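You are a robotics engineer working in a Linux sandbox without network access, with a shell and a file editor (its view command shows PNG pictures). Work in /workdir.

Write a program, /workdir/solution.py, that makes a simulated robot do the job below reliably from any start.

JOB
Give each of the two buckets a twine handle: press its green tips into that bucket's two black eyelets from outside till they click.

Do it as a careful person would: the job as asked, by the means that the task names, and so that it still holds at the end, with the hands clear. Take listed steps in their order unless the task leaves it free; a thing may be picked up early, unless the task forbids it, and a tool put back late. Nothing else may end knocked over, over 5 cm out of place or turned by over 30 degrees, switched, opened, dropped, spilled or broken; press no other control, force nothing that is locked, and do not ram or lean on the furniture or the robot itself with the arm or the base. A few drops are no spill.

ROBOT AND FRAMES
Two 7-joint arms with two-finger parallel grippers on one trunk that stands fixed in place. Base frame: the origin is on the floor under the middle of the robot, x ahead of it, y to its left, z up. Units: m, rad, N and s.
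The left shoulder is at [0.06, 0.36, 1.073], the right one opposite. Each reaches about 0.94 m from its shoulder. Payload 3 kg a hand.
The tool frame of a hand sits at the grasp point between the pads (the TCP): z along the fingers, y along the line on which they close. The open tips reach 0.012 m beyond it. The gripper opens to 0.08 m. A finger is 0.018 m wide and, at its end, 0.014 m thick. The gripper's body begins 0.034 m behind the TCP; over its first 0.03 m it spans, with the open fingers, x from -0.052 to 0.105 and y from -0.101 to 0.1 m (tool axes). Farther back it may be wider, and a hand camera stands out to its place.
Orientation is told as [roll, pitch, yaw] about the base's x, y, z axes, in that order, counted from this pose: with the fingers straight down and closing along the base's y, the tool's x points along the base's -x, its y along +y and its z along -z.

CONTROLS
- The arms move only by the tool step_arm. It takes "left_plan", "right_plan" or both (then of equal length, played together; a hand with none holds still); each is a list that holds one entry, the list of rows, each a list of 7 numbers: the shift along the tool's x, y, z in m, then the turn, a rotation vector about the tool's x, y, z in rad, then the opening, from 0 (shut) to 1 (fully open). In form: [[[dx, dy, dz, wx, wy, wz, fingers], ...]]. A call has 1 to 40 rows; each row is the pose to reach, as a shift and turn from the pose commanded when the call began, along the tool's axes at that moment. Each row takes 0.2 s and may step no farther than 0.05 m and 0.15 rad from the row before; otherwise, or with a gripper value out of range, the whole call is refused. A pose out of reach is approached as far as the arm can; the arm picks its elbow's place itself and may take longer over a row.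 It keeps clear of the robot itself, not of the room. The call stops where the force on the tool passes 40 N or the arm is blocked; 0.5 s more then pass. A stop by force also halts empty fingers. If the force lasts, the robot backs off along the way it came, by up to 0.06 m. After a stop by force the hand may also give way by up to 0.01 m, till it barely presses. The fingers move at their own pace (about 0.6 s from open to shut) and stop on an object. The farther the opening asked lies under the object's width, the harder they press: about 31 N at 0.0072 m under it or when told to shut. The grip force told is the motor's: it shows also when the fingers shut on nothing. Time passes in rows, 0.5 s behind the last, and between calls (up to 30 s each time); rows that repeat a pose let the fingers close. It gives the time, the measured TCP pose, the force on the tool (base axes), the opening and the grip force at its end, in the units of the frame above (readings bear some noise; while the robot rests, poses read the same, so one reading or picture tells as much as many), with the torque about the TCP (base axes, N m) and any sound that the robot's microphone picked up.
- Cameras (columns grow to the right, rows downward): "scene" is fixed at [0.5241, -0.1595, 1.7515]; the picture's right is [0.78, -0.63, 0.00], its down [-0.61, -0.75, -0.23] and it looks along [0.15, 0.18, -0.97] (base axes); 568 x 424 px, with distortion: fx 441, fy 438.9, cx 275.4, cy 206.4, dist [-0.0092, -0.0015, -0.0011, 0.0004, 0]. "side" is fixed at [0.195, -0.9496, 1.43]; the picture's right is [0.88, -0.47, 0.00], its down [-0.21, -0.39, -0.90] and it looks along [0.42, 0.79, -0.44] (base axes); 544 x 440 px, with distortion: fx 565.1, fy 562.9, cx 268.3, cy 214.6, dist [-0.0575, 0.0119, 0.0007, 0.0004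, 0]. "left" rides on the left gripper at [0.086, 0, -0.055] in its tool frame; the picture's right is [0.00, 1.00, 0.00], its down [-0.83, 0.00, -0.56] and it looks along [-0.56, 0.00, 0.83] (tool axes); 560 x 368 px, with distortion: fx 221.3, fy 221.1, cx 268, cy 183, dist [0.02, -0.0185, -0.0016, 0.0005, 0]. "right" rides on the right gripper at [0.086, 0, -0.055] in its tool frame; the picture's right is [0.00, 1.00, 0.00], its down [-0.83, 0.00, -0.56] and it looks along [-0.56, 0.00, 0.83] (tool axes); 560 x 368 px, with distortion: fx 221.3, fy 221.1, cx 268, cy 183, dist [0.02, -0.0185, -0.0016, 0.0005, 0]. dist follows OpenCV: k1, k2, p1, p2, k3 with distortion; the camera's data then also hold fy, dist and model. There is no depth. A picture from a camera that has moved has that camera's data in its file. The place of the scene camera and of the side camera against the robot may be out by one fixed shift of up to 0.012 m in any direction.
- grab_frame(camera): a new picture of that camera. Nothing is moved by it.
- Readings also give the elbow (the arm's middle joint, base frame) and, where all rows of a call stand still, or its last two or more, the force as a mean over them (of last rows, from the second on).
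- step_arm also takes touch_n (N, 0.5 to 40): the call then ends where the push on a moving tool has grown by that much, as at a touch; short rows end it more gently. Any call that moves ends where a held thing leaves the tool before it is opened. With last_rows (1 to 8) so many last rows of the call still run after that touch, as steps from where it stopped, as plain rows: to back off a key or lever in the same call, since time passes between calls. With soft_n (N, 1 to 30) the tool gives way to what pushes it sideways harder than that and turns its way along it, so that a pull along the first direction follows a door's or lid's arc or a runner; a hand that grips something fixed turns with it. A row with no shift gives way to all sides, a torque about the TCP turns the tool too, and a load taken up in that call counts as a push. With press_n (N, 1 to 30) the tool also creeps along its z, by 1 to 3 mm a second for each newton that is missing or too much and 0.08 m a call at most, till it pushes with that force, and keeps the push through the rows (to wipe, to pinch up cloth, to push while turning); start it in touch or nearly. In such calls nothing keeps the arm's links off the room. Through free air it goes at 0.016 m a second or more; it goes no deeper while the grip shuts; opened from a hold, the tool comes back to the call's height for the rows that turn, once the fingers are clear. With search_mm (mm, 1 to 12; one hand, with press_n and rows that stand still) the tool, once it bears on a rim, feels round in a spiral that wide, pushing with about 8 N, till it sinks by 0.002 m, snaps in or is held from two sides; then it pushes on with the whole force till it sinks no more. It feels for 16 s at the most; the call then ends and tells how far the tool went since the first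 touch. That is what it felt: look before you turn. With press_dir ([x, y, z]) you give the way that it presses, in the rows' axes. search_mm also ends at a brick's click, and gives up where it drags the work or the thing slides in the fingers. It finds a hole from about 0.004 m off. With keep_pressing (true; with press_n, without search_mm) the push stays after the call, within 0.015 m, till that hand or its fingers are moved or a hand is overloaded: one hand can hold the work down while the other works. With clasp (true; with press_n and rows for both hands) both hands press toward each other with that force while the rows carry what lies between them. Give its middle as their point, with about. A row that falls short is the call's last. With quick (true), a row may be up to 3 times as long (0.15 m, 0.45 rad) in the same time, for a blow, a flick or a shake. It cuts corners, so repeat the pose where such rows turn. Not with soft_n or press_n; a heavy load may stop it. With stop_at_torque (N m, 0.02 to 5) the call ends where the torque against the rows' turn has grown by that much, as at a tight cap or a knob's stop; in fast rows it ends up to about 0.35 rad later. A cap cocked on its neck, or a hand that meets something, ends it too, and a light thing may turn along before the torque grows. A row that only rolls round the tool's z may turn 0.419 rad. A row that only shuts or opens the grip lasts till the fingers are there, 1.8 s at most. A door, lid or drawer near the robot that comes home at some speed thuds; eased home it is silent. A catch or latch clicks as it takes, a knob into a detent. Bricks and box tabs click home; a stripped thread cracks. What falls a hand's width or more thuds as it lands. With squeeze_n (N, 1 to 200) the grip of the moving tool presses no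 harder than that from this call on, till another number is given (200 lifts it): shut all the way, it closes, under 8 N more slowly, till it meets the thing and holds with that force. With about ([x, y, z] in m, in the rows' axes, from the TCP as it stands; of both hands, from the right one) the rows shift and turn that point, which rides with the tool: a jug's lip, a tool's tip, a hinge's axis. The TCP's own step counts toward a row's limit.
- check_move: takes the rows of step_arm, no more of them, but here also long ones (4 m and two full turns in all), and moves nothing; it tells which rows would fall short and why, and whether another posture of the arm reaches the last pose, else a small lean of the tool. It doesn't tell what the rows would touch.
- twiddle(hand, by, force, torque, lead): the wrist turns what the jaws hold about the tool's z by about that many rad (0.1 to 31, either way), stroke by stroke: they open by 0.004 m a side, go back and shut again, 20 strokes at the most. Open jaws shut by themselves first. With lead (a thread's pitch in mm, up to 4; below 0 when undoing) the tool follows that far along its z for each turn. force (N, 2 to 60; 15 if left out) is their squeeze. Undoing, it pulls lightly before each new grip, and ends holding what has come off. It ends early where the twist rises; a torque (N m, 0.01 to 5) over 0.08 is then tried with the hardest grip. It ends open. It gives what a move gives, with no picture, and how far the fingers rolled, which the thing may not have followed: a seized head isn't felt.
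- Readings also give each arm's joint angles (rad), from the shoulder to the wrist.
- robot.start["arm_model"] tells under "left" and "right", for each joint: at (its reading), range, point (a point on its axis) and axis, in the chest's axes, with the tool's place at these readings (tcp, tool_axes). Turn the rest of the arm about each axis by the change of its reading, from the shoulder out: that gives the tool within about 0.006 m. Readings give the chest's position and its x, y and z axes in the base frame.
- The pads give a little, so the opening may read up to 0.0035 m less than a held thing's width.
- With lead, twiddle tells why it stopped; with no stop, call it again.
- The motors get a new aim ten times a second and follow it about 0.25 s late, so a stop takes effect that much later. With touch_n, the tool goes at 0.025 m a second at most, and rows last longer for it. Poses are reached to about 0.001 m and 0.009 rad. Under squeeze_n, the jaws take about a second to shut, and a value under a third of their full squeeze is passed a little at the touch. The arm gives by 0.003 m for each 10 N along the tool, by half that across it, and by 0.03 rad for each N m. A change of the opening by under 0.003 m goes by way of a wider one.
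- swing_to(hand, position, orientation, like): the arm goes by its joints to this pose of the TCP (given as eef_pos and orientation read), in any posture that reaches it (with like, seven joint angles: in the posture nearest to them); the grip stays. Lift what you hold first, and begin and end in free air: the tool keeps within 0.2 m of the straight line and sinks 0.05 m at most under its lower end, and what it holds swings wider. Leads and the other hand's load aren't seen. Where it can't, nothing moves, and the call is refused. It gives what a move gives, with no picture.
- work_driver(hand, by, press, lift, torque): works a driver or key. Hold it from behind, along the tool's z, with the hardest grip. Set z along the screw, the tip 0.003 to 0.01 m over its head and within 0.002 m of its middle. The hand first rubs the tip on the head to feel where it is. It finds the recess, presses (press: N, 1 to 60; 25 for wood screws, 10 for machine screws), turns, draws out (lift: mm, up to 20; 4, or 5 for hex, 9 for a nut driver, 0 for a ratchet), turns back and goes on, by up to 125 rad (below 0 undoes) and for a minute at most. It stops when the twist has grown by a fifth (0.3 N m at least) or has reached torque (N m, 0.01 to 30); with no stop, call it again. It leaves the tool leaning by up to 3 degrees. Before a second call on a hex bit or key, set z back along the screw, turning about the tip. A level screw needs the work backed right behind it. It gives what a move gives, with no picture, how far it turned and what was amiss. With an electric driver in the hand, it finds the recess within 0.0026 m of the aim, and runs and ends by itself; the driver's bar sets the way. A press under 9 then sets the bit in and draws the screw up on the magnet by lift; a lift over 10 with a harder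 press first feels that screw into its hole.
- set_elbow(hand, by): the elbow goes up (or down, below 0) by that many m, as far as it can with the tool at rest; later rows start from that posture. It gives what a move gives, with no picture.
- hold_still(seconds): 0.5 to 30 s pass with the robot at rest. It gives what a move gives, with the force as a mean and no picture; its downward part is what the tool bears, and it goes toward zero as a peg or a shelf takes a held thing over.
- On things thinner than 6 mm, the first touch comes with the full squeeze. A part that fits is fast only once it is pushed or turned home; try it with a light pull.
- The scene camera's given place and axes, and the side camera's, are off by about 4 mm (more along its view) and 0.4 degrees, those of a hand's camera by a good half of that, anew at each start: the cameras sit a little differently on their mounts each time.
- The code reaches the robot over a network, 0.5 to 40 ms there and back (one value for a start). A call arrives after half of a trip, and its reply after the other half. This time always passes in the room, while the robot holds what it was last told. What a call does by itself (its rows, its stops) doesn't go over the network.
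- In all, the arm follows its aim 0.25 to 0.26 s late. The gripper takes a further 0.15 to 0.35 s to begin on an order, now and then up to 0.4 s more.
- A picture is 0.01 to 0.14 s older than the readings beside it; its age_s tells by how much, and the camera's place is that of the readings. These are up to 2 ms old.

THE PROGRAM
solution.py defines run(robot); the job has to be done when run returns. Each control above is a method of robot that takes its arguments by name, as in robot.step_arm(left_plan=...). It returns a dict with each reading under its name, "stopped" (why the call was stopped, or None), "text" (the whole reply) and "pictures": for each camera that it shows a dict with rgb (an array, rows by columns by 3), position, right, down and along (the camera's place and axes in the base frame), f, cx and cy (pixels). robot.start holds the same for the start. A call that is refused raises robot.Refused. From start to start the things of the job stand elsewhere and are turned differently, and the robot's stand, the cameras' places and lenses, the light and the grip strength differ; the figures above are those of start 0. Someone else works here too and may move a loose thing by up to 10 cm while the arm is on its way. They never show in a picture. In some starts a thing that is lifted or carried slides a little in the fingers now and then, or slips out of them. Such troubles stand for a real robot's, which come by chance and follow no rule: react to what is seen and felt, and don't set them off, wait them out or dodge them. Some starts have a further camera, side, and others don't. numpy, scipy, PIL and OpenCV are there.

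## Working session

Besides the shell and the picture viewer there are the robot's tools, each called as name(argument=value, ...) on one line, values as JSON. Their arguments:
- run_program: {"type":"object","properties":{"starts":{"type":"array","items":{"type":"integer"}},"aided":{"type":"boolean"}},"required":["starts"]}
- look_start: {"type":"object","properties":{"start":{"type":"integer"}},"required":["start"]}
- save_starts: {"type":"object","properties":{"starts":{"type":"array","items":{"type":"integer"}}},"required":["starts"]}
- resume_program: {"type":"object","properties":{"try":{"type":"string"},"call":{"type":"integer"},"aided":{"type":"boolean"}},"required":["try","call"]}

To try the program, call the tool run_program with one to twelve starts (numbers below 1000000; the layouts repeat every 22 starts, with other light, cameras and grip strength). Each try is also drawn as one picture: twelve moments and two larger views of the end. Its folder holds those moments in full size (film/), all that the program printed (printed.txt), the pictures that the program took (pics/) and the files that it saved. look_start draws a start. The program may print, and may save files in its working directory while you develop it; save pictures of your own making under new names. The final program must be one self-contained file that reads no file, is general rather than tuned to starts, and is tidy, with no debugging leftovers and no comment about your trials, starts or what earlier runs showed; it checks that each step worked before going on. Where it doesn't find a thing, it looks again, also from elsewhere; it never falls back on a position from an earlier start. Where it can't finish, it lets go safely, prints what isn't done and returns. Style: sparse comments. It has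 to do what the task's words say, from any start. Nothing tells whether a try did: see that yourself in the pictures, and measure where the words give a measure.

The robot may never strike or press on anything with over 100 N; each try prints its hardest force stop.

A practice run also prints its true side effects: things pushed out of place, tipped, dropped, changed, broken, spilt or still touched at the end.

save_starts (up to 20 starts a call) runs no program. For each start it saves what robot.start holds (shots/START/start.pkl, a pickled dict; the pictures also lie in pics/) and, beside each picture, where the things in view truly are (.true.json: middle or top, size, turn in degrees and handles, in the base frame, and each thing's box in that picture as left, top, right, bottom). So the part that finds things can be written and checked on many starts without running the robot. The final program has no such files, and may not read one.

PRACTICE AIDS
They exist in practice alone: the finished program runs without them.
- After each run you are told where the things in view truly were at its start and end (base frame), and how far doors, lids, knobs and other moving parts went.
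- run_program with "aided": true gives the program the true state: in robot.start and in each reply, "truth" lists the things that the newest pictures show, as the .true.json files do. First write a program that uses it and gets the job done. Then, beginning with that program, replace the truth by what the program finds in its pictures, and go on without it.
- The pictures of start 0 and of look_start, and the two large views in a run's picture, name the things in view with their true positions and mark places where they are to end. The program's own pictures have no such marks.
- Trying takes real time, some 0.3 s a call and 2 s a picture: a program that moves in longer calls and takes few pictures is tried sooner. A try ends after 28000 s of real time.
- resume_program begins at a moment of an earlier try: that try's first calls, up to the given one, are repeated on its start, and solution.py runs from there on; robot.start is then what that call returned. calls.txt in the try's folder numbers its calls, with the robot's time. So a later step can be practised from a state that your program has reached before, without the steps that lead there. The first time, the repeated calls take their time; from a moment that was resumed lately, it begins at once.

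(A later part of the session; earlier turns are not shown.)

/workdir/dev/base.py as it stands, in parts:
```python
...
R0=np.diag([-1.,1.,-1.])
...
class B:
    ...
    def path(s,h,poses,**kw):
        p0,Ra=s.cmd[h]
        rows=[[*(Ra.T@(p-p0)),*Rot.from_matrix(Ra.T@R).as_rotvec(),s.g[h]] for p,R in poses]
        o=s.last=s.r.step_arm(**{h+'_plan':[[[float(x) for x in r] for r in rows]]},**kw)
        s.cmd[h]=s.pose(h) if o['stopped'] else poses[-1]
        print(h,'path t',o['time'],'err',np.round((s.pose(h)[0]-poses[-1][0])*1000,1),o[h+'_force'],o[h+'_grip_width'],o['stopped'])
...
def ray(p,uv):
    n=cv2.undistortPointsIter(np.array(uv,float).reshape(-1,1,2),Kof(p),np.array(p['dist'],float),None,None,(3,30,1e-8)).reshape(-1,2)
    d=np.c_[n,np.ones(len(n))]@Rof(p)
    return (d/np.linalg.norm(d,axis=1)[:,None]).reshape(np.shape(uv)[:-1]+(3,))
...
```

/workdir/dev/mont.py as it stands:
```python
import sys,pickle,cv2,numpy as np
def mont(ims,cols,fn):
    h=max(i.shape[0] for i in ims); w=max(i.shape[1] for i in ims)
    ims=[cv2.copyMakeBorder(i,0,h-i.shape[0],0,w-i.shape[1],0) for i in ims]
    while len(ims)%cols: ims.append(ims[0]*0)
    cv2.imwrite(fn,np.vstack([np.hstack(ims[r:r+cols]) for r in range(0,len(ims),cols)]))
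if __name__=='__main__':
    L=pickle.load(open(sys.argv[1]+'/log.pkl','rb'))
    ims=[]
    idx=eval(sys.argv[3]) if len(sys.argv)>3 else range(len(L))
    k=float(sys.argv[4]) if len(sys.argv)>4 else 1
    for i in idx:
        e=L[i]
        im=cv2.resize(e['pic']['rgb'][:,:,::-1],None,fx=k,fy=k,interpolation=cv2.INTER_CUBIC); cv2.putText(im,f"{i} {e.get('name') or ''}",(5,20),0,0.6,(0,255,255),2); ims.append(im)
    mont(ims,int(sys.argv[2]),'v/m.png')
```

View /workdir/v/m.png

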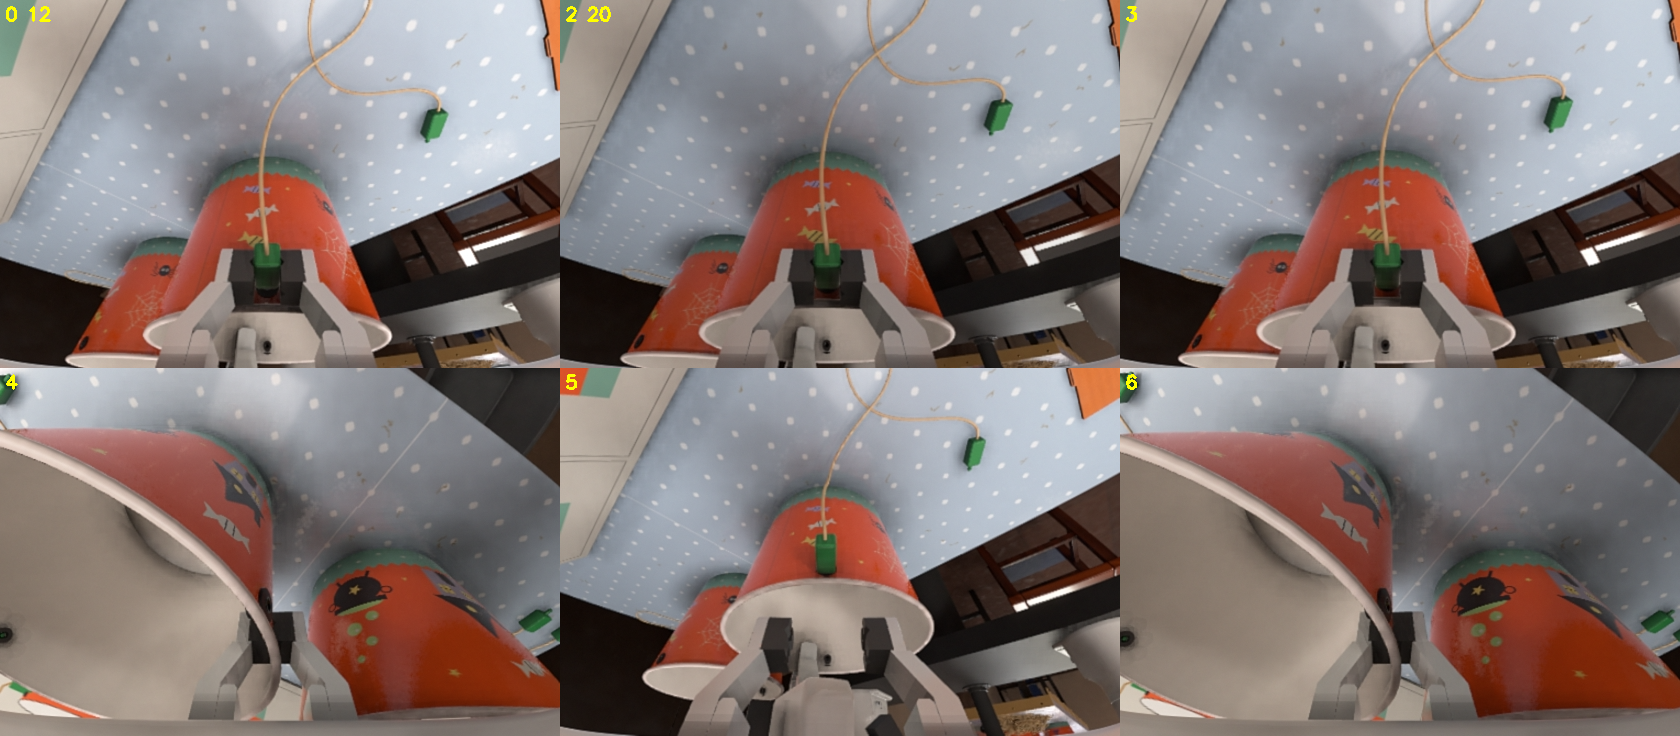

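```bash
cd /workdir; python3 -c "
import sys;sys.path.insert(0,'dev')
from base import *
from mont import mont
import json
ims=[]
for s in range(22):
    d=pickle.load(open(f'shots/{s}/start.pkl','rb'))
    for h in('left','right'):
        p=d['pictures'][h]
        R=Rot.from_euler('xyz',d[h+'_orientation']).as_matrix()@R0
        if s<4: print(s,h,p['f'],p['cx'],p['cy'],p['dist'],np.round(R.T@(p['position']-d[h+'_eef_pos']),4),np.round(R.T@p['along'],4),np.round(R.T@p['right'],4))
        if s<12 and h=='right':
            im=p['rgb'][230:320,130:210,::-1]; im=(255*(im/255.)**.6).astype(np.uint8)
            im=cv2.resize(im,None,fx=4,fy=4,interpolation=cv2.INTER_CUBIC); cv2.drawMarker(im,(160,160),(0,255,0),0,15); ims.append(im)
    for c in d['pictures']:
        for th in json.load(open(f'shots/{s}/pics/000_{c}.true.json'))['things']:
            if 'leaflet' in th['name']: print(s,c,th['centre'],th['yaw'])
mont(ims,6,'v/m.png')
"
```

```text
0 left 221.3 268.0 183.0 [ 0.02   -0.0185 -0.0016  0.0005  0.    ] [ 0.0857 -0.0009 -0.0538] [-5.641e-01  8.000e-04  8.257e-01] [ 1.e-04  1.e+00 -9.e-04]
0 right 221.3 268.0 183.0 [ 0.02   -0.0185 -0.0016  0.0005  0.    ] [ 0.0862  0.0002 -0.0541] [-5.649e-01  7.000e-04  8.252e-01] [ 1.e-04  1.e+00 -8.e-04]
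1 left 221.3 268.0 183.0 [ 0.02   -0.0185 -0.0016  0.0005  0.    ] [ 0.0844 -0.0003 -0.0534] [-5.633e-01  3.000e-04  8.262e-01] [9.e-04 1.e+00 2.e-04]
1 right 221.3 268.0 183.0 [ 0.02   -0.0185 -0.0016  0.0005  0.    ] [ 0.0857 -0.0003 -0.0541] [-5.630e-01  4.000e-04  8.264e-01] [ 7.e-04  1.e+00 -1.e-04]
2 left 221.3 268.0 183.0 [ 0.02   -0.0185 -0.0016  0.0005  0.    ] [ 0.086  -0.0011 -0.0536] [-0.5627 -0.001   0.8267] [-1.2e-03  1.0e+00  3.0e-04]
2 right 221.3 268.0 183.0 [ 0.02   -0.0185 -0.0016  0.0005  0.    ] [ 0.0862  0.0001 -0.054 ] [-5.627e-01 -5.000e-04  8.267e-01] [-9.e-04  1.e+00  1.e-04]
3 left 221.3 268.0 183.0 [ 0.02   -0.0185 -0.0016  0.0005  0.    ] [ 0.0854 -0.0007 -0.0538] [-5.623e-01 -1.000e-04  8.270e-01] [0.e+00 1.e+00 2.e-04]
3 right 221.3 268.0 183.0 [ 0.02   -0.0185 -0.0016  0.0005  0.    ] [ 0.0858 -0.0003 -0.0542] [-5.621e-01 -4.000e-04  8.270e-01] [-5.e-04  1.e+00  2.e-04]
```

View /workdir/v/m.png

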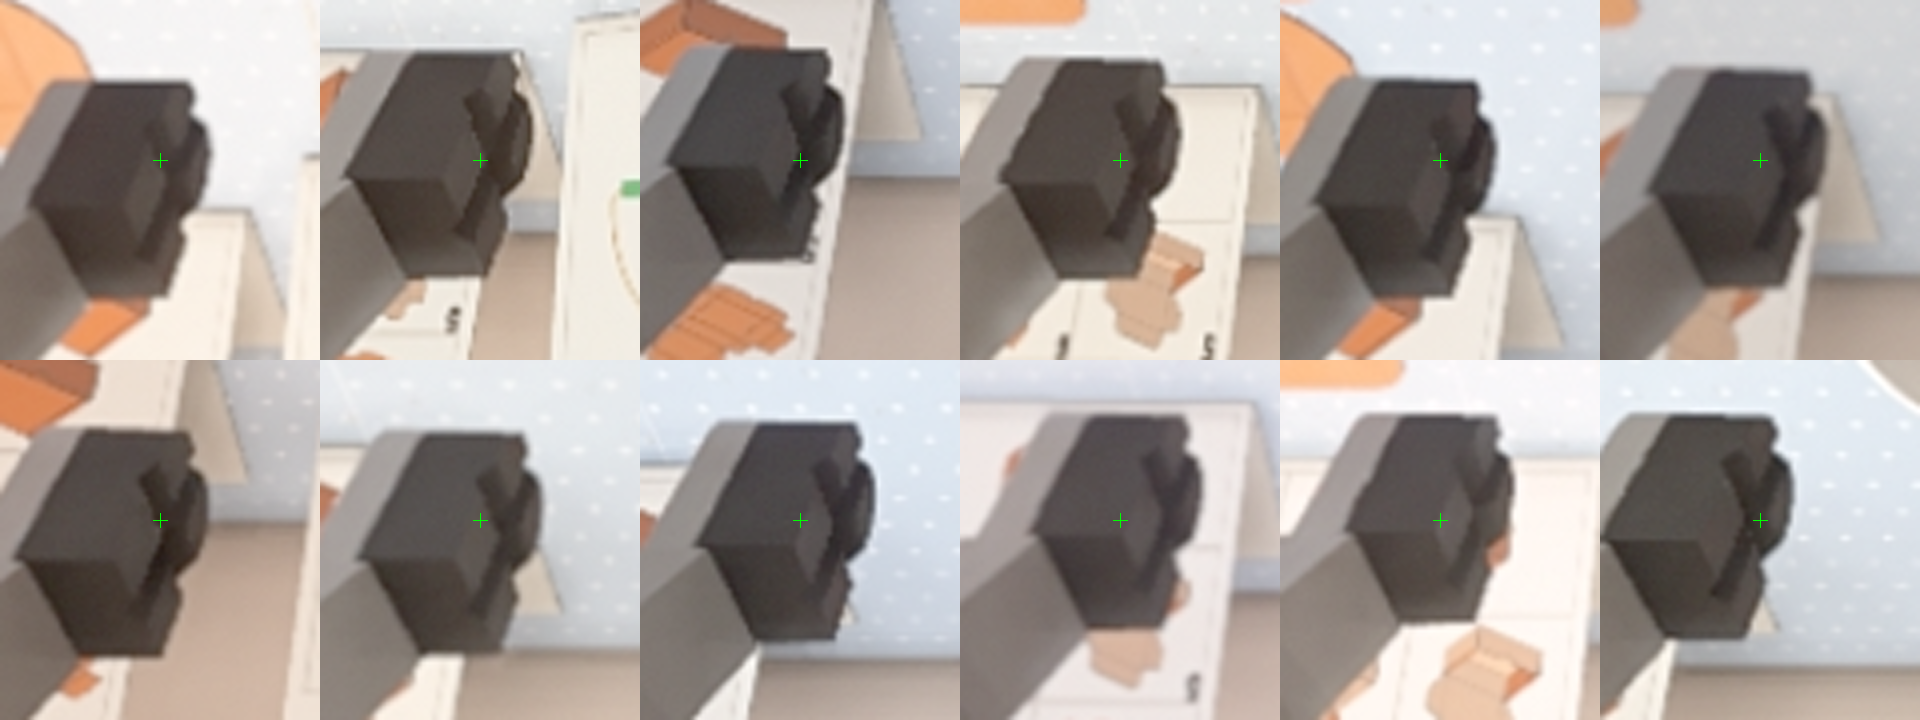

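```bash
cd /workdir; python3 -c "
import sys;sys.path.insert(0,'dev')
from base import *
for run in ('003_start4','005_start4','006_start4'):
  L=pickle.load(open(f'runs/{run}/log.pkl','rb'))
  for e in L:
    h=e['cam']
    if h not in('left','right'): continue
    d=e['read'];p=e['pic']
    R=Rot.from_euler('xyz',d[h+'_orientation']).as_matrix()@R0
    print(run[:3],h,np.round(R.T@(p['position']-d[h+'_eef_pos'])*1000,1),np.round((p['position']-d[h+'_eef_pos']-R@[.086,0,-.055])*1000,1),np.round(R.T@p['along'],4),np.round(R.T@p['right'],4))
"
```

```text
003 left [ 84.7   1.1 -53.2] [ 1.3  1.1 -1.8] [-5.624e-01 -8.000e-04  8.269e-01] [-5.e-04  1.e+00  7.e-04]
003 left [ 84.5   0.9 -53.4] [ 1.3  1.2 -1.6] [-5.613e-01 -4.000e-04  8.276e-01] [2.0000e-04 1.0001e+00 5.0000e-04]
003 left [ 84.6   0.6 -53.4] [ 1.3  0.9 -1.6] [-5.606e-01  1.000e-04  8.281e-01] [-7.e-04  1.e+00 -7.e-04]
003 right [ 85.6  -0.1 -53.8] [ 0.5 -0.  -1.2] [-5.610e-01 -5.000e-04  8.278e-01] [-6.0000e-04  1.0001e+00  2.0000e-04]
003 right [ 85.5  -0.3 -54. ] [ 0.5 -0.1 -1. ] [-5.604e-01 -3.000e-04  8.282e-01] [-3.e-04  1.e+00  2.e-04]
003 right [ 85.3  -0.3 -53.9] [ 0.7 -0.1 -1.1] [-5.612e-01 -2.000e-04  8.278e-01] [-1.e-04  1.e+00  2.e-04]
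003 right [ 85.6  -0.5 -54. ] [ 1.  -0.3 -0.6] [-0.5609  0.001   0.8279] [ 4.e-04  1.e+00 -1.e-03]
003 right [ 85.9  -0.  -54. ] [ 0.8  0.1 -0.6] [-5.621e-01 -1.000e-04  8.271e-01] [-4.e-04  1.e+00 -2.e-04]
003 right [ 85.1  -0.2 -54. ] [ 0.9 -0.  -1. ] [-5.619e-01  2.000e-04  8.271e-01] [-6.e-04  1.e+00 -6.e-04]
003 right [ 85.1  -0.5 -53.9] [ 0.6 -0.4 -1.3] [-5.603e-01  5.000e-04  8.283e-01] [1.2000e-03 1.0001e+00 2.0000e-04]
005 left [ 84.5  -0.6 -53.3] [ 1.   1.4 -1.6] [-5.616e-01  7.000e-04  8.275e-01] [-2.e-04  1.e+00 -1.e-03]
005 left [ 84.6   0.6 -53.5] [ 1.   1.  -1.6] [-5.612e-01 -3.000e-04  8.277e-01] [4.e-04 1.e+00 6.e-04]
005 right [ 86.4   0.3 -53.9] [-0.  -0.3 -1.2] [-5.641e-01  1.000e-04  8.257e-01] [ 1.e-04  1.e+00 -0.e+00]
005 right [ 86.  -0. -54.] [-0.1  0.1 -1. ] [-5.627e-01  8.000e-04  8.267e-01] [-3.e-04  1.e+00 -1.e-03]
005 right [ 86.2   0.2 -54. ] [-0.1 -0.2 -1.1] [-5.632e-01  1.000e-04  8.264e-01] [-3.e-04  1.e+00 -3.e-04]
005 right [ 86.3  -0.1 -54.2] [ 0.2 -0.1 -0.9] [-0.563   0.0015  0.8264] [ 7.0e-04  1.0e+00 -1.2e-03]
005 right [ 86.3  -0.3 -54.2] [ 0.3  0.1 -0.9] [-0.5631  0.0015  0.8264] [ 8.0e-04  1.0e+00 -1.4e-03]
005 right [ 86.1  -0.3 -54.2] [ 0.2  0.2 -0.8] [-0.5622  0.001   0.827 ] [ 1.0e-04  1.0e+00 -1.2e-03]
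005 left [ 84.6   0.5 -53.5] [ 1.1  1.  -1.6] [-5.611e-01  1.000e-04  8.277e-01] [4.e-04 1.e+00 2.e-04]
006 right [ 86.    0.  -53.9] [-0.2  0.1 -1.1] [-0.5626  0.0017  0.8267] [ 9.0000e-04  1.0001e+00 -1.5000e-03]
006 right [ 86.3  -0.1 -54.1] [ 0.2 -0.  -1. ] [-5.629e-01  1.000e-04  8.266e-01] [-3.e-04  1.e+00 -4.e-04]
006 right [ 86.   -0.1 -53.9] [-0.1  0.2 -1.1] [-0.5622  0.001   0.827 ] [-0.0011  1.     -0.0019]
006 right [ 86.2  -0.  -53.9] [ 0.   0.  -1.1] [-5.635e-01  2.000e-04  8.262e-01] [-6.e-04  1.e+00 -7.e-04]
006 left [ 84.6   0.7 -53.3] [ 1.   1.  -1.7] [-5.614e-01 -3.000e-04  8.275e-01] [-2.e-04  1.e+00  2.e-04]
006 right [ 86.3  -0.1 -54. ] [ 0.2 -0.  -1. ] [-0.5632  0.0019  0.8264] [ 4.0e-04  1.0e+00 -1.9e-03]
006 left [ 84.6   0.3 -53.6] [ 1.2  0.8 -1.5] [-0.5617  0.0009  0.8273] [ 2.e-04  1.e+00 -8.e-04]
```

```bash
cd /workdir
python3 -c "
import sys;sys.path.insert(0,'dev')
from base import *
from mont import mont
# align right-hand finger crops by the dark pad and average them
from scipy import ndimage as ni
def grey(p): return cv2.cvtColor(p['rgb'],cv2.COLOR_RGB2GRAY).astype(np.float32)
P=[pickle.load(open(f'shots/{s}/start.pkl','rb'))['pictures']['right'] for s in range(22)]
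out=[]
for x0 in (120,330):
    ref=grey(P[7])[235:315,x0+15:x0+75]
    acc=[];sh=[]
    for p in P:
        g=grey(p)
        r=cv2.matchTemplate(np.log(g[220:330,x0:x0+90]+20),np.log(ref+20),cv2.TM_CCOEFF_NORMED)
        r=cv2.resize(r,None,fx=4,fy=4,interpolation=cv2.INTER_CUBIC); j,i=np.unravel_index(r.argmax(),r.shape)
        sh.append(((j+.5)/4-.5-15,(i+.5)/4-.5-15))
    sh=np.array(sh);print(sh.mean(0),sh.std(0));sh-=sh.mean(0)
    a=np.median([ni.shift(grey(p),-d,order=3)[230:320,x0:x0+90] for p,d in zip(P,sh)],0)
    a=cv2.resize((255*(a.clip(0,255)/255)**.6).astype(np.uint8),None,fx=10,fy=10,interpolation=cv2.INTER_CUBIC)
    out.append(cv2.cvtColor(a,8))
mont(out,2,'v/m.png')
"
```

```text
[-1.875      -1.48863636] [3.05443046 3.92524411]
[-1.77272727 -4.01136364] [3.16286972 3.87498334]
```

View /workdir/v/m.png

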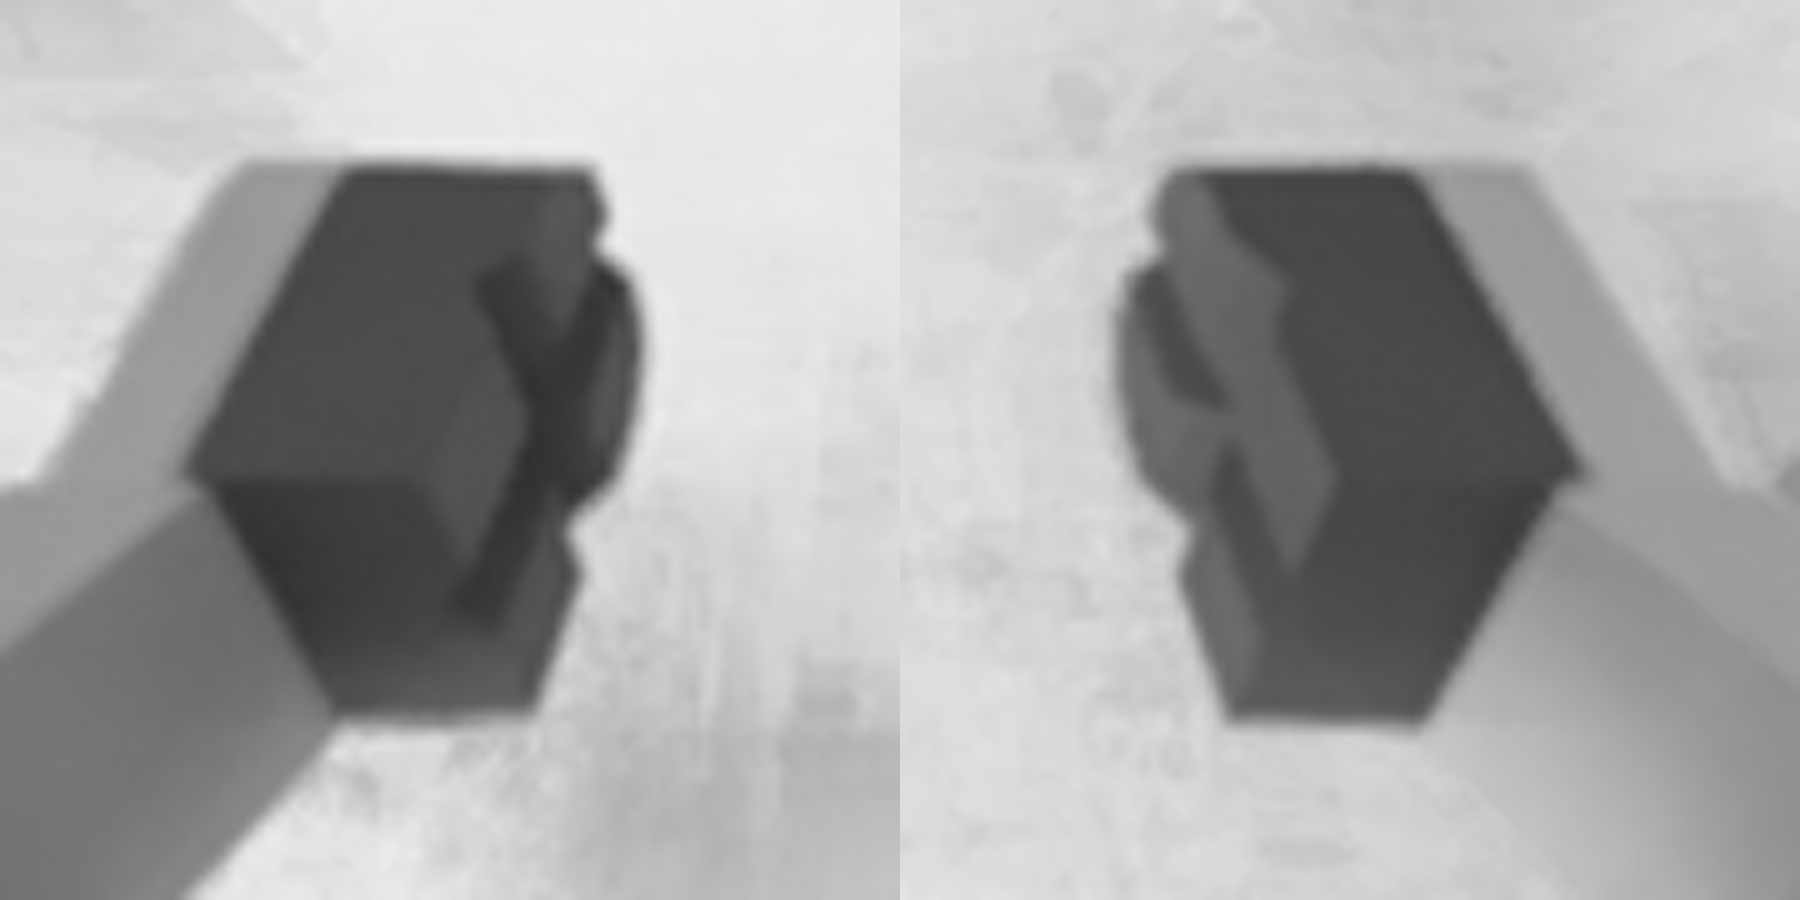

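```bash
cd /workdir; python3 -c "
import sys;sys.path.insert(0,'dev')
from base import *
p=dict(pickle.load(open('shots/0/start.pkl','rb'))['pictures']['right'])
al=np.array([-.5625,0,.8268]);p.update(position=np.array([.0857,0,-.0545]),along=al,right=np.array([0,1.,0]),down=np.cross(al,[0,1.,0]))
print(p['down'])
for x0,pts in((120,[(345,165),(592,168),(186,472),(335,718),(532,715),(580,575),(208,487)]),(330,[(518,170),(272,172),(683,475),(522,725),(330,722),(282,578),(660,490)])):
  for (x,y),xx in zip(pts,[.009,.009,.009,-.009,-.009,-.009,.009]):
    d=ray(p,(x0+(x+.5)/10-.5,230+(y+.5)/10-.5));X=p['position']+d*(xx-.0857)/d[0];print(np.round(X*1000,1))
"
```

```text
[-0.8268  0.     -0.5625]
[  9.  -49.3   9.6]
[  9.  -38.6   9.4]
[  9.  -49.2  -5. ]
[ -9.  -48.8  -4.9]
[ -9.  -40.5  -4.8]
[ -9.  -40.6   1.5]
[  9.  -48.   -5.6]
[ 9.  48.9  9.3]
[ 9.  38.3  9.2]
[ 9.  49.  -5.1]
[-9.  48.1 -5.1]
[-9.  40.1 -5. ]
[-9.  40.2  1.4]
[ 9.  47.9 -5.7]
```

```bash
cd /workdir; cat > dev/p1_vision.py <<'EOF'
"""Fit a twine handle to each of two paper buckets.

One hand holds a bucket by the rim and turns it on the table, so that an eyelet faces
the other hand, which presses a tip into it until it clicks.
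"""
import itertools
from dataclasses import dataclass, field

import cv2
import numpy as np
from scipy import ndimage
from scipy.optimize import minimize
from scipy.spatial.transform import Rotation

HANDS = ("left", "right")
OTHER = {"left": "right", "right": "left"}
UP = np.array([0.0, 0.0, 1.0])
DEG = np.pi / 180
TOOL_DOWN = np.diag([-1.0, 1.0, -1.0])

CAMERA_PLACE = np.array([0.0857, 0.0, -0.0545])
CAMERA_AXES = np.array([[0.0, 1.0, 0.0], [-0.8268, 0.0, -0.5625], [-0.5625, 0.0, 0.8268]])

TABLE_Z = 0.74
RIM_Z, RIM_R, BEAD_R, FOOT_R = TABLE_Z + 0.142, 0.085, 0.002, 0.067
EYELET_Z, EYELET_R = TABLE_Z + 0.130, 0.085
BLOCK_LENGTH, BLOCK_WIDTH, PIN_LENGTH, PIN_R = 0.022, 0.012, 0.009, 0.0016
TIP_Z = TABLE_Z + BLOCK_WIDTH / 2


def heading(angle):
    angle = np.asarray(angle, float)
    return np.stack([np.cos(angle), np.sin(angle), np.zeros_like(angle)], -1)


def azimuth(vector):
    return np.arctan2(vector[..., 1], vector[..., 0])


def wrap(angle, period=2 * np.pi):
    return (angle + period / 2) % period - period / 2


def length(vector):
    return np.linalg.norm(vector, axis=-1)


def unit(vector):
    return vector / np.maximum(length(vector), 1e-9)[..., None]


def at_height(point, z):
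    return np.array([point[0], point[1], z])


def turn(axis, angle):
    return Rotation.from_rotvec(np.multiply(axis, angle)).as_matrix()


def refine(cost, start, steps):
    """Downhill search from start; steps give the scale of each variable."""
    start, steps = np.asarray(start, float), np.asarray(steps, float)
    simplex = np.vstack([np.zeros(len(start)), np.eye(len(start))])
    found = minimize(lambda v: cost(start + v * steps), simplex[0], method="Nelder-Mead",
                     options={"initial_simplex": simplex, "xatol": 0.03, "fatol": np.inf})
    return start + found.x * steps, found.fun


@dataclass(eq=False)
class Bucket:
    centre: np.ndarray
    angle: float
    home: tuple = None
    filled: list = field(default_factory=list)


@dataclass(eq=False)
class Tip:
    """A tip lying on the table: the middle of its block and the azimuth of its pin."""
    centre: np.ndarray
    angle: float = None


# ---------------------------------------------------------------- vision

class View:
    """A picture with its camera; a hand's camera is corrected by shift (tool axes)."""

    def __init__(self, picture, opening=None, shift=np.zeros(3)):
        self.rgb = np.asarray(picture["rgb"], np.float32)
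        self.axes = np.array([picture[k] for k in ("right", "down", "along")], float)
        self.origin = np.array(picture["position"], float)
        self.focal = np.array([picture["f"], picture.get("fy", picture["f"])])
        self.middle = np.array([picture["cx"], picture["cy"]])
        self.dist = np.array(picture.get("dist", np.zeros(5)), float)
        self.opening = opening
        self.clear = np.ones(self.rgb.shape[:2], np.float32)
        if opening is not None:
            self.tool = self.axes.T @ CAMERA_AXES
            self.tcp = self.origin - self.tool @ CAMERA_PLACE
            self.origin = self.origin + self.tool @ shift
            self.mask_hand()
        self.smooth = cv2.GaussianBlur(self.rgb, (0, 0), 0.7)
        red, green, blue = np.moveaxis(self.smooth, 2, 0)
        self.red = np.ascontiguousarray(red)
        self.green = (green - np.maximum(red, blue)) / (green + 12)

    def mask_hand(self):
        half = self.opening / 2
        boxes = [((-0.009, 0.009), (half - 0.001, half + 0.014), (-0.006, 0.0105)),
                 ((-0.010, 0.010), (half + 0.006, half + 0.024), (-0.04, -0.012))]
        for side in (-1, 1):
            pad, shank = [np.array(list(itertools.product(*box))) * [1, side, 1] for box in boxes]
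            for part in (pad, np.vstack([shank, pad[np.abs(pad[:, 1]) > half]])):
                outline = cv2.convexHull(self.project(self.from_tool(part)).round().astype(np.int32))
                cv2.fillConvexPoly(self.clear, outline, 0)
        self.clear[int(self.middle[1] + 0.69 * self.focal[1]):] = 0

    def from_tool(self, points):
        return self.tcp + points @ self.tool.T

    def project(self, points):
        local = (points - self.origin) @ self.axes.T
        x, y = (local[..., i] / np.maximum(local[..., 2], 1e-3) for i in (0, 1))
        k1, k2, p1, p2, k3 = self.dist
        r2 = np.minimum(x * x + y * y, 2.6)
        gain = 1 + r2 * (k1 + r2 * (k2 + r2 * k3))
        bent = np.stack([x * gain + 2 * p1 * x * y + p2 * (r2 + 2 * x * x),
                         y * gain + 2 * p2 * x * y + p1 * (r2 + 2 * y * y)], -1)
        return np.where((r2 < 2.6)[..., None], bent * self.focal + self.middle, -1e3)

    def ray(self, pixel):
        matrix = np.array([[self.focal[0], 0, self.middle[0]], [0, self.focal[1], self.middle[1]], [0, 0, 1]])
        flat = cv2.undistortPoints(np.array([[pixel]], float), matrix, self.dist).ravel()
        return unit(np.append(flat, 1) @ self.axes)

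    def on_plane(self, pixel, z):
        ray = self.ray(pixel)
        return self.origin + ray * (z - self.origin[2]) / min(ray[2], -1e-3)

    def sample(self, image, points):
        pixels = self.project(points).astype(np.float32)
        rows = pixels if pixels.ndim == 3 else pixels.reshape(1, -1, 2)
        values = cv2.remap(image, rows, None, cv2.INTER_LINEAR)
        return values.reshape(pixels.shape[:-1] + image.shape[2:])

    def sees(self, points, buckets=()):
        seen = self.sample(self.clear, points) > 0.99
        for bucket, z in itertools.product(buckets, np.linspace(TABLE_Z + 0.007, RIM_Z, 10)):
            share = (z - points[..., 2]) / (self.origin[2] - points[..., 2] + 1e-9)
            crossing = points + share[..., None] * (self.origin - points)
            inside = length((crossing - bucket.centre)[..., :2]) < wall_radius(z) + 0.002
            seen &= ~(inside & (share > 0) & (share < 1))
        return seen


def wall_radius(z):
    return FOOT_R + (RIM_R - FOOT_R) * np.clip((z - TABLE_Z) / (RIM_Z - TABLE_Z), 0, 1)


def camera_shift(views):
    """How far a hand's camera sits off its stated place, from the outline of the dark pads."""
    edges = [((9, -0.5, 9.4), (9, 8, 9.4), (0, 0, 1)), ((9, 9.1, 8.5), (9, 9.1, -4), (0, 1, 0)),
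             ((6, 8.1, -5.4), (-8, 8.4, -5), (0, 1, 0)), ((-9, 7.5, -5), (-9, 1, -5), (-1, 0, -1)),
             ((-9, 0.35, -4), (-9, 0.35, 1), (0, -1, 0))]
    probes = []
    for view in views:
        pairs = [(np.linspace(a, b, 8) + np.multiply.outer([-0.5, 0.5], unit(np.array(out)))[:, None])
                 for a, b, out in edges]
        pairs = np.concatenate(pairs, 1) / 1000 + [0, view.opening / 2, 0]
        points = view.from_tool(np.concatenate([pairs, pairs * [1, -1, 1]], 1))
        probes.append((view, np.log(view.smooth.mean(2) + 15), points))

    def cost(shift):
        total = 0
        for view, image, points in probes:
            inner, outer = view.sample(image, points - view.tool @ shift)
            total -= np.tanh(1.5 * (outer - inner)).mean()
        return total / len(probes)

    span = np.arange(-0.006, 0.0061, 0.0008)
    starts = [np.array([a, b, 0]) @ CAMERA_AXES for a in span for b in span]
    shift, value = min((refine(cost, start, [0.001] * 3) for start in sorted(starts, key=cost)[:3]),
                       key=lambda found: found[1])
    return shift, -value


def table_grid(z, cell):
    x, y = np.meshgrid(np.arange(0.36, 1.06, cell), np.arange(-0.66, 0.66, cell), indexing="ij")
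    return np.stack([x, y, np.full_like(x, z)], -1)


def rim_match(view, centre):
    """Edge strength on both sides of the rim's bead, and which of its points are in view."""
    around = np.linspace(0, 2 * np.pi, 120, endpoint=False)
    points = at_height(centre, RIM_Z) + RIM_R * heading(around)
    across = unit(np.cross(heading(around + np.pi / 2), points - view.origin))
    step = length(points - view.origin)[:, None] / view.focal[0] * 0.8
    probes = np.stack([points + across * (side * BEAD_R + way * step) for side in (-1, 1) for way in (-1, 1)])
    colours = np.sqrt(view.sample(view.smooth, probes) + 5)
    strength = np.tanh(length(colours[1] - colours[0]) / 2.5) + np.tanh(length(colours[3] - colours[2]) / 2.5)
    return strength / 2, view.sees(points)


def looks_like_bucket(views, centre):
    """A pale mouth above an orange wall."""
    around = np.linspace(0, 2 * np.pi, 36, endpoint=False)
    pale, orange = [], []
    for view in views:
        mouth = at_height(centre, RIM_Z) + 0.072 * heading(around)
        wall = at_height(centre, RIM_Z - 0.03) + wall_radius(RIM_Z - 0.03) * heading(around)
        facing = np.sum(unit(view.origin - wall) * (heading(around) - 0.13 * UP), 1) > 0.25
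        red, green, blue = view.sample(view.smooth, mouth)[view.sees(mouth)].T
        pale.extend((green > 0.72 * red) & (blue < 1.12 * red) & (red > 45))
        red, green, blue = view.sample(view.smooth, wall)[view.sees(wall) & facing].T
        orange.extend(green < 0.78 * red)
    return len(pale) > 12 and np.mean(pale) > 0.7 and (len(orange) < 4 or np.mean(orange) > 0.45)


def find_rims(views, cell=0.0025):
    """Centres of the buckets' rims, best first."""
    grid = table_grid(RIM_Z, cell)
    offset = np.arange(-38, 39) * cell
    spot = offset[:, None] + 1j * offset[None]
    ring = np.exp(-0.5 * ((np.abs(spot) - RIM_R) / 0.003) ** 2)
    kernel = ring / ring.sum() * np.exp(2j * np.angle(spot))
    votes = np.zeros(grid.shape[:2])
    for view in views:
        flat = np.sqrt(view.sample(view.smooth, grid) + 5)
        slope = cv2.Sobel(flat, cv2.CV_32F, 0, 1) + 1j * cv2.Sobel(flat, cv2.CV_32F, 1, 0)
        doubled = (slope ** 2).sum(2) / ((np.abs(slope) ** 2).sum(2) + 12)
        doubled *= ndimage.binary_erosion(view.sees(grid), iterations=2)
        votes += sum(cv2.filter2D(np.ascontiguousarray(part(doubled)), -1, np.ascontiguousarray(part(kernel)),
                                  borderType=cv2.BORDER_CONSTANT) for part in (np.real, np.imag))
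    peaks = (votes == ndimage.maximum_filter(votes, 13)) & (votes > 0.15)
    found = []
    for rough in grid[peaks][np.argsort(-votes[peaks])][:8]:
        def cost(xy):
            return -sum((strength * seen).sum() for strength, seen in (rim_match(v, xy) for v in views))

        starts = [rough[:2] + step for step in itertools.product((-0.003, 0, 0.003), repeat=2)]
        centre = at_height(refine(cost, min(starts, key=cost), [0.001, 0.001])[0], TABLE_Z)
        strengths = np.concatenate([s[seen] for s, seen in (rim_match(v, centre) for v in views)])
        if (len(strengths) > 45 and strengths.mean() > 0.3 and looks_like_bucket(views, centre)
                and all(length(centre - other) > 1.9 * RIM_R for other in found)):
            found.append(centre)
    return found


def eyelet_angle(views, centre):
    """Azimuth of the line through the two eyelets (within half a turn), or None."""
    around = np.arange(720) * 0.5 * DEG
    middle, outward = at_height(centre, EYELET_Z), heading(around)
    score = np.zeros(720)
    for view in views:
        sleeve, flange = middle + (EYELET_R - 0.0055) * outward, middle + EYELET_R * outward
        over_rim = sleeve + (view.origin - sleeve) * (RIM_Z - EYELET_Z) / max(view.origin[2] - EYELET_Z, 1e-3)
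        parts = [(sleeve, length((over_rim - centre)[:, :2]) < RIM_R - 0.004),
                 (flange, np.sum(unit(view.origin - flange) * outward, 1) > 0.3)]
        for points, open_to_view in parts:
            red, seen = view.sample(view.red, points), view.sees(points)
            beside = np.minimum(np.roll(red, 17), np.roll(red, -17))
            seen &= np.roll(seen, 17) & np.roll(seen, -17) & open_to_view
            score += seen * np.clip((beside - red) / (beside + 20) - 0.1, 0, 1)
    score = ndimage.uniform_filter1d(score[:360] + score[360:], 7, mode="wrap")
    peak = score.argmax()
    if score[peak] < 0.25:
        return None
    near = np.arange(peak - 14, peak + 15)
    return wrap(np.average(near, weights=np.maximum(score[near % 360] - score[peak] / 3, 0)) * 0.5 * DEG, np.pi)
EOF
cat > dev/t1.py <<'EOF'
import sys,pickle,json,time;sys.path.insert(0,'dev')
from p1_vision import *
def truth(s):
    t={}
    for c in('scene','side','left','right'):
        try:
            for th in json.load(open(f'shots/{s}/pics/000_{c}.true.json'))['things']: t[(th['name'],tuple(th['centre']))]=th
        except FileNotFoundError: pass
    return list(t.values())
if __name__=='__main__':
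  SH=[]
  for s in range(22):
    d=pickle.load(open(f'shots/{s}/start.pkl','rb'));t0=time.time()
    vs=[];out=[]
    for h in HANDS:
        sh,q=camera_shift([View(d['pictures'][h],d[h+'_grip_width'])]);SH.append(sh)
        out.append(f"{np.round(sh*1000,1)} {q:.2f}")
        vs.append(View(d['pictures'][h],d[h+'_grip_width'],sh))
    t1=time.time()
    B=[t for t in truth(s) if 'bucket' in t['name']]
    for c in find_rims(vs):
        b=min(B,key=lambda b:length(b['centre'][:2]-c[:2]));a=eyelet_angle(vs,c)
        out.append(f"{np.round((c[:2]-b['centre'][:2])*1000,1)} {None if a is None else round(wrap(a/DEG-b['yaw']+135,180),1)}")
    print(s,' | '.join(out),round(t1-t0,2),round(time.time()-t1,2))
  print(np.mean(SH,0),np.std(SH,0))
EOF
python3 dev/t1.py
```

```text
0 [ 2.2 -0.4 -4. ] 0.68 | [1.9 1.4 0.1] 0.78 | [-4.6  0.6] -0.4 | [-3.1  2.6] -1.0 0.08 0.26
1 [-3.2 -0.7 -0.7] 0.67 | [-2.6  0.2  0.4] 0.79 | [-1.   1.2] -1.1 | [-1.8  2.8] -1.8 0.06 0.22
2 [ 3.5  1.2 -1.4] 0.75 | [ 1.1  2.9 -3.4] 0.81 | [-0.3 -0.9] 0.4 | [ 0.1 -1.4] -0.8 0.06 0.23
3 [ 0.6 -1.4  2.5] 0.78 | [-0.5  0.1 -0.8] 0.83 | [-0.7 -1.1] -0.8 | [-3.9 -1.2] -0.7 0.06 0.25
4 [ 3.8 -1.3 -4.9] 0.71 | [1.6 0.6 0.4] 0.79 | [-2.8  2. ] 1.3 | [-3.9  1.9] -0.4 0.06 0.23
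5 [-1.2 -1.3  3.5] 0.78 | [ 0.3 -0.9  0. ] 0.76 | [-1.8  2.6] -1.5 | [-1.5  0.6] -0.6 0.06 0.25
6 [1.5 0.2 1.5] 0.73 | [-2.5 -0.   2.5] 0.81 | [-2.1  3.2] -0.2 | [-1.8  4.5] -0.9 0.06 0.23
7 [-1.2 -0.1  4.9] 0.70 | [-0.4 -0.9  1.1] 0.81 | [-1.6  2.6] -1.6 | [-0.6 -0.6] 0.4 0.06 0.24
8 [-3.2 -0.4  3.2] 0.76 | [ 0.  -1.6 -0.8] 0.80 | [-0.9 -0.3] -2.4 | [ 0.1 -1.6] -0.4 0.06 0.24
9 [-2.2  3.8 -1.7] 0.47 | [ 0.2 -2.2 -1.9] 0.74 | [-0.9  4.1] 0.1 | [-2.8  3.4] 0.8 0.06 0.24
10 [-1.7  0.9  0.1] 0.75 | [ 2.5 -0.1 -4.1] 0.78 | [-1.  -0.6] -1.9 | [-3.6  0.5] 1.0 0.06 0.27
11 [ 1.5  2.  -0.1] 0.71 | [-2.3  2.4  0.3] 0.83 | [-1.6 -1.7] -0.8 | [-1.  -1.2] -0.2 | [351.3  58. ] -27.3 0.06 0.25
12 [ 2.2 -1.  -3.2] 0.76 | [-1.5  0.2  2. ] 0.79 | [-1.1 -1. ] -0.1 | [-0.6 -1.4] 0.3 0.07 0.25
13 [ 2.8 -6.5  3.5] 0.29 | [ 0.5  2.  -0.7] 0.80 | [-4.4 -3.9] 1.3 | [-4.6 -0.2] -1.1 0.06 0.24
14 [-2.   0.7  2.5] 0.70 | [-1.3 -0.7  0.9] 0.82 | [-2.8  2. ] 0.3 | [-2.7  1.2] -0.6 0.06 0.23
15 [-0.2  0.  -1.1] 0.75 | [-1.5  0.4  3.1] 0.84 | [-2.5  1.8] -0.9 | [-3.1  0.2] None 0.06 0.23
16 [ 3.   1.1 -2.8] 0.71 | [ 2.4 -2.4  0.5] 0.85 | [-2.   0.8] -1.3 | [-1.6 -0.9] 0.8 0.06 0.23
17 [-1.9 -1.1  4.9] 0.74 | [-2.   2.1  0.2] 0.80 | [-1.1  1.8] -0.8 | [-1.9  0.7] -0.7 0.07 0.24
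18 [ 0.5  1.8 -1.7] 0.74 | [-0.6  0.8  3.8] 0.82 | [-0.7 -0.1] -1.8 | [-14.5 210.6] -26.2 0.07 0.24
19 [-1.1  0.7 -1. ] 0.71 | [-0.4  0.7 -0. ] 0.75 | [-1.9 -0.1] 0.1 | [-2.6  0.9] 0.5 0.06 0.25
20 [-1.1  1.8  0.1] 0.74 | [ 3.2 -0.1 -3.7] 0.83 | [-2.4 -0.2] -0.2 | [-2.3  1.8] 1.0 0.06 0.24
21 [-0.3 -2.1 -1.2] 0.73 | [ 0.5  0.6 -0.7] 0.82 | [-0.4 -1.7] 0.1 | [-1.7 -0.5] -1.0 0.06 0.23
[2.37486499e-05 6.85142725e-05 4.54800899e-05] [0.0018974  0.00169085 0.00239387]
```

```bash
cd /workdir; cat > dev/t2.py <<'EOF'
import sys,pickle;sys.path.insert(0,'dev')
import p1_vision as P
from p1_vision import *
from t1 import truth
from mont import mont
data=[];ims=[]
for s in range(22):
    d=pickle.load(open(f'shots/{s}/start.pkl','rb'));vs=[]
    for h in HANDS:
        sh,q=camera_shift([View(d['pictures'][h],d[h+'_grip_width'])])
        v=View(d['pictures'][h],d[h+'_grip_width'],sh);vs.append(v)
        if q>.6: data+=[(v,np.array(t['centre'])) for t in truth(s) if 'bucket' in t['name']]
    if s in(2,7,9,13):
        g=table_grid(TABLE_Z,0.002)
        for v in vs: ims.append((v.sample(v.rgb,g)*v.sees(g,[Bucket(np.array(t['centre']),0) for t in truth(s) if 'bucket' in t['name']])[...,None]).astype(np.uint8)[::-1,::-1,::-1])
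mont(ims,2,'v/m.png')
def cost(p):
    P.RIM_Z,P.RIM_R,P.BEAD_R=p
    return -sum((a*b).sum() for a,b in(rim_match(v,c) for v,c in data))
print(refine(cost,[.882,.085,.002],[.001,.001,.0005]))
L=pickle.load(open('runs/003_start4/log.pkl','rb'))
v0=[View(L[i]['pic'],.08) for i in(3,4,5,8,9)];sh,q=camera_shift(v0);print(sh,q)
data=[(View(L[i]['pic'],.08,sh),np.array([.71,-.135])) for i in(3,4,5,8,9)]
print(refine(cost,[.882,.085,.002],[.001,.001,.0005]))
def z(x,y,u,v): return (x-35+(u%560+.5)/8-.5,y-35+(v%560+.5)/8-.5)
A=np.zeros((3,3));b=np.zeros(3)
for i,uv in[(5,z(270,310,1402,282)),(7,z(267,291,284,851)),(9,z(264,220,1408,795))]:
    v=View(L[i]['pic'],.08,sh);dd=v.ray(uv);M=np.eye(3)-np.outer(dd,dd);A+=M;b+=M@v.origin
X=np.linalg.solve(A,b);print(X,np.hypot(X[0]-.71,X[1]+.135),azimuth(X-[.71,-.135,0])/DEG)
EOF
python3 dev/t2.py
```

```text
(array([ 8.80194508e-01,  8.71849018e-02, -1.22206379e-05]), np.float64(-5096.80712890625))
[0.00159309 0.00061068 0.00035611] 0.7779529690742493
(array([0.88244303, 0.08567969, 0.0015953 ]), np.float64(-112.78392028808594))
[ 0.62748961 -0.1528049   0.86965512] 0.08440959280849893 -167.82287158086058
```

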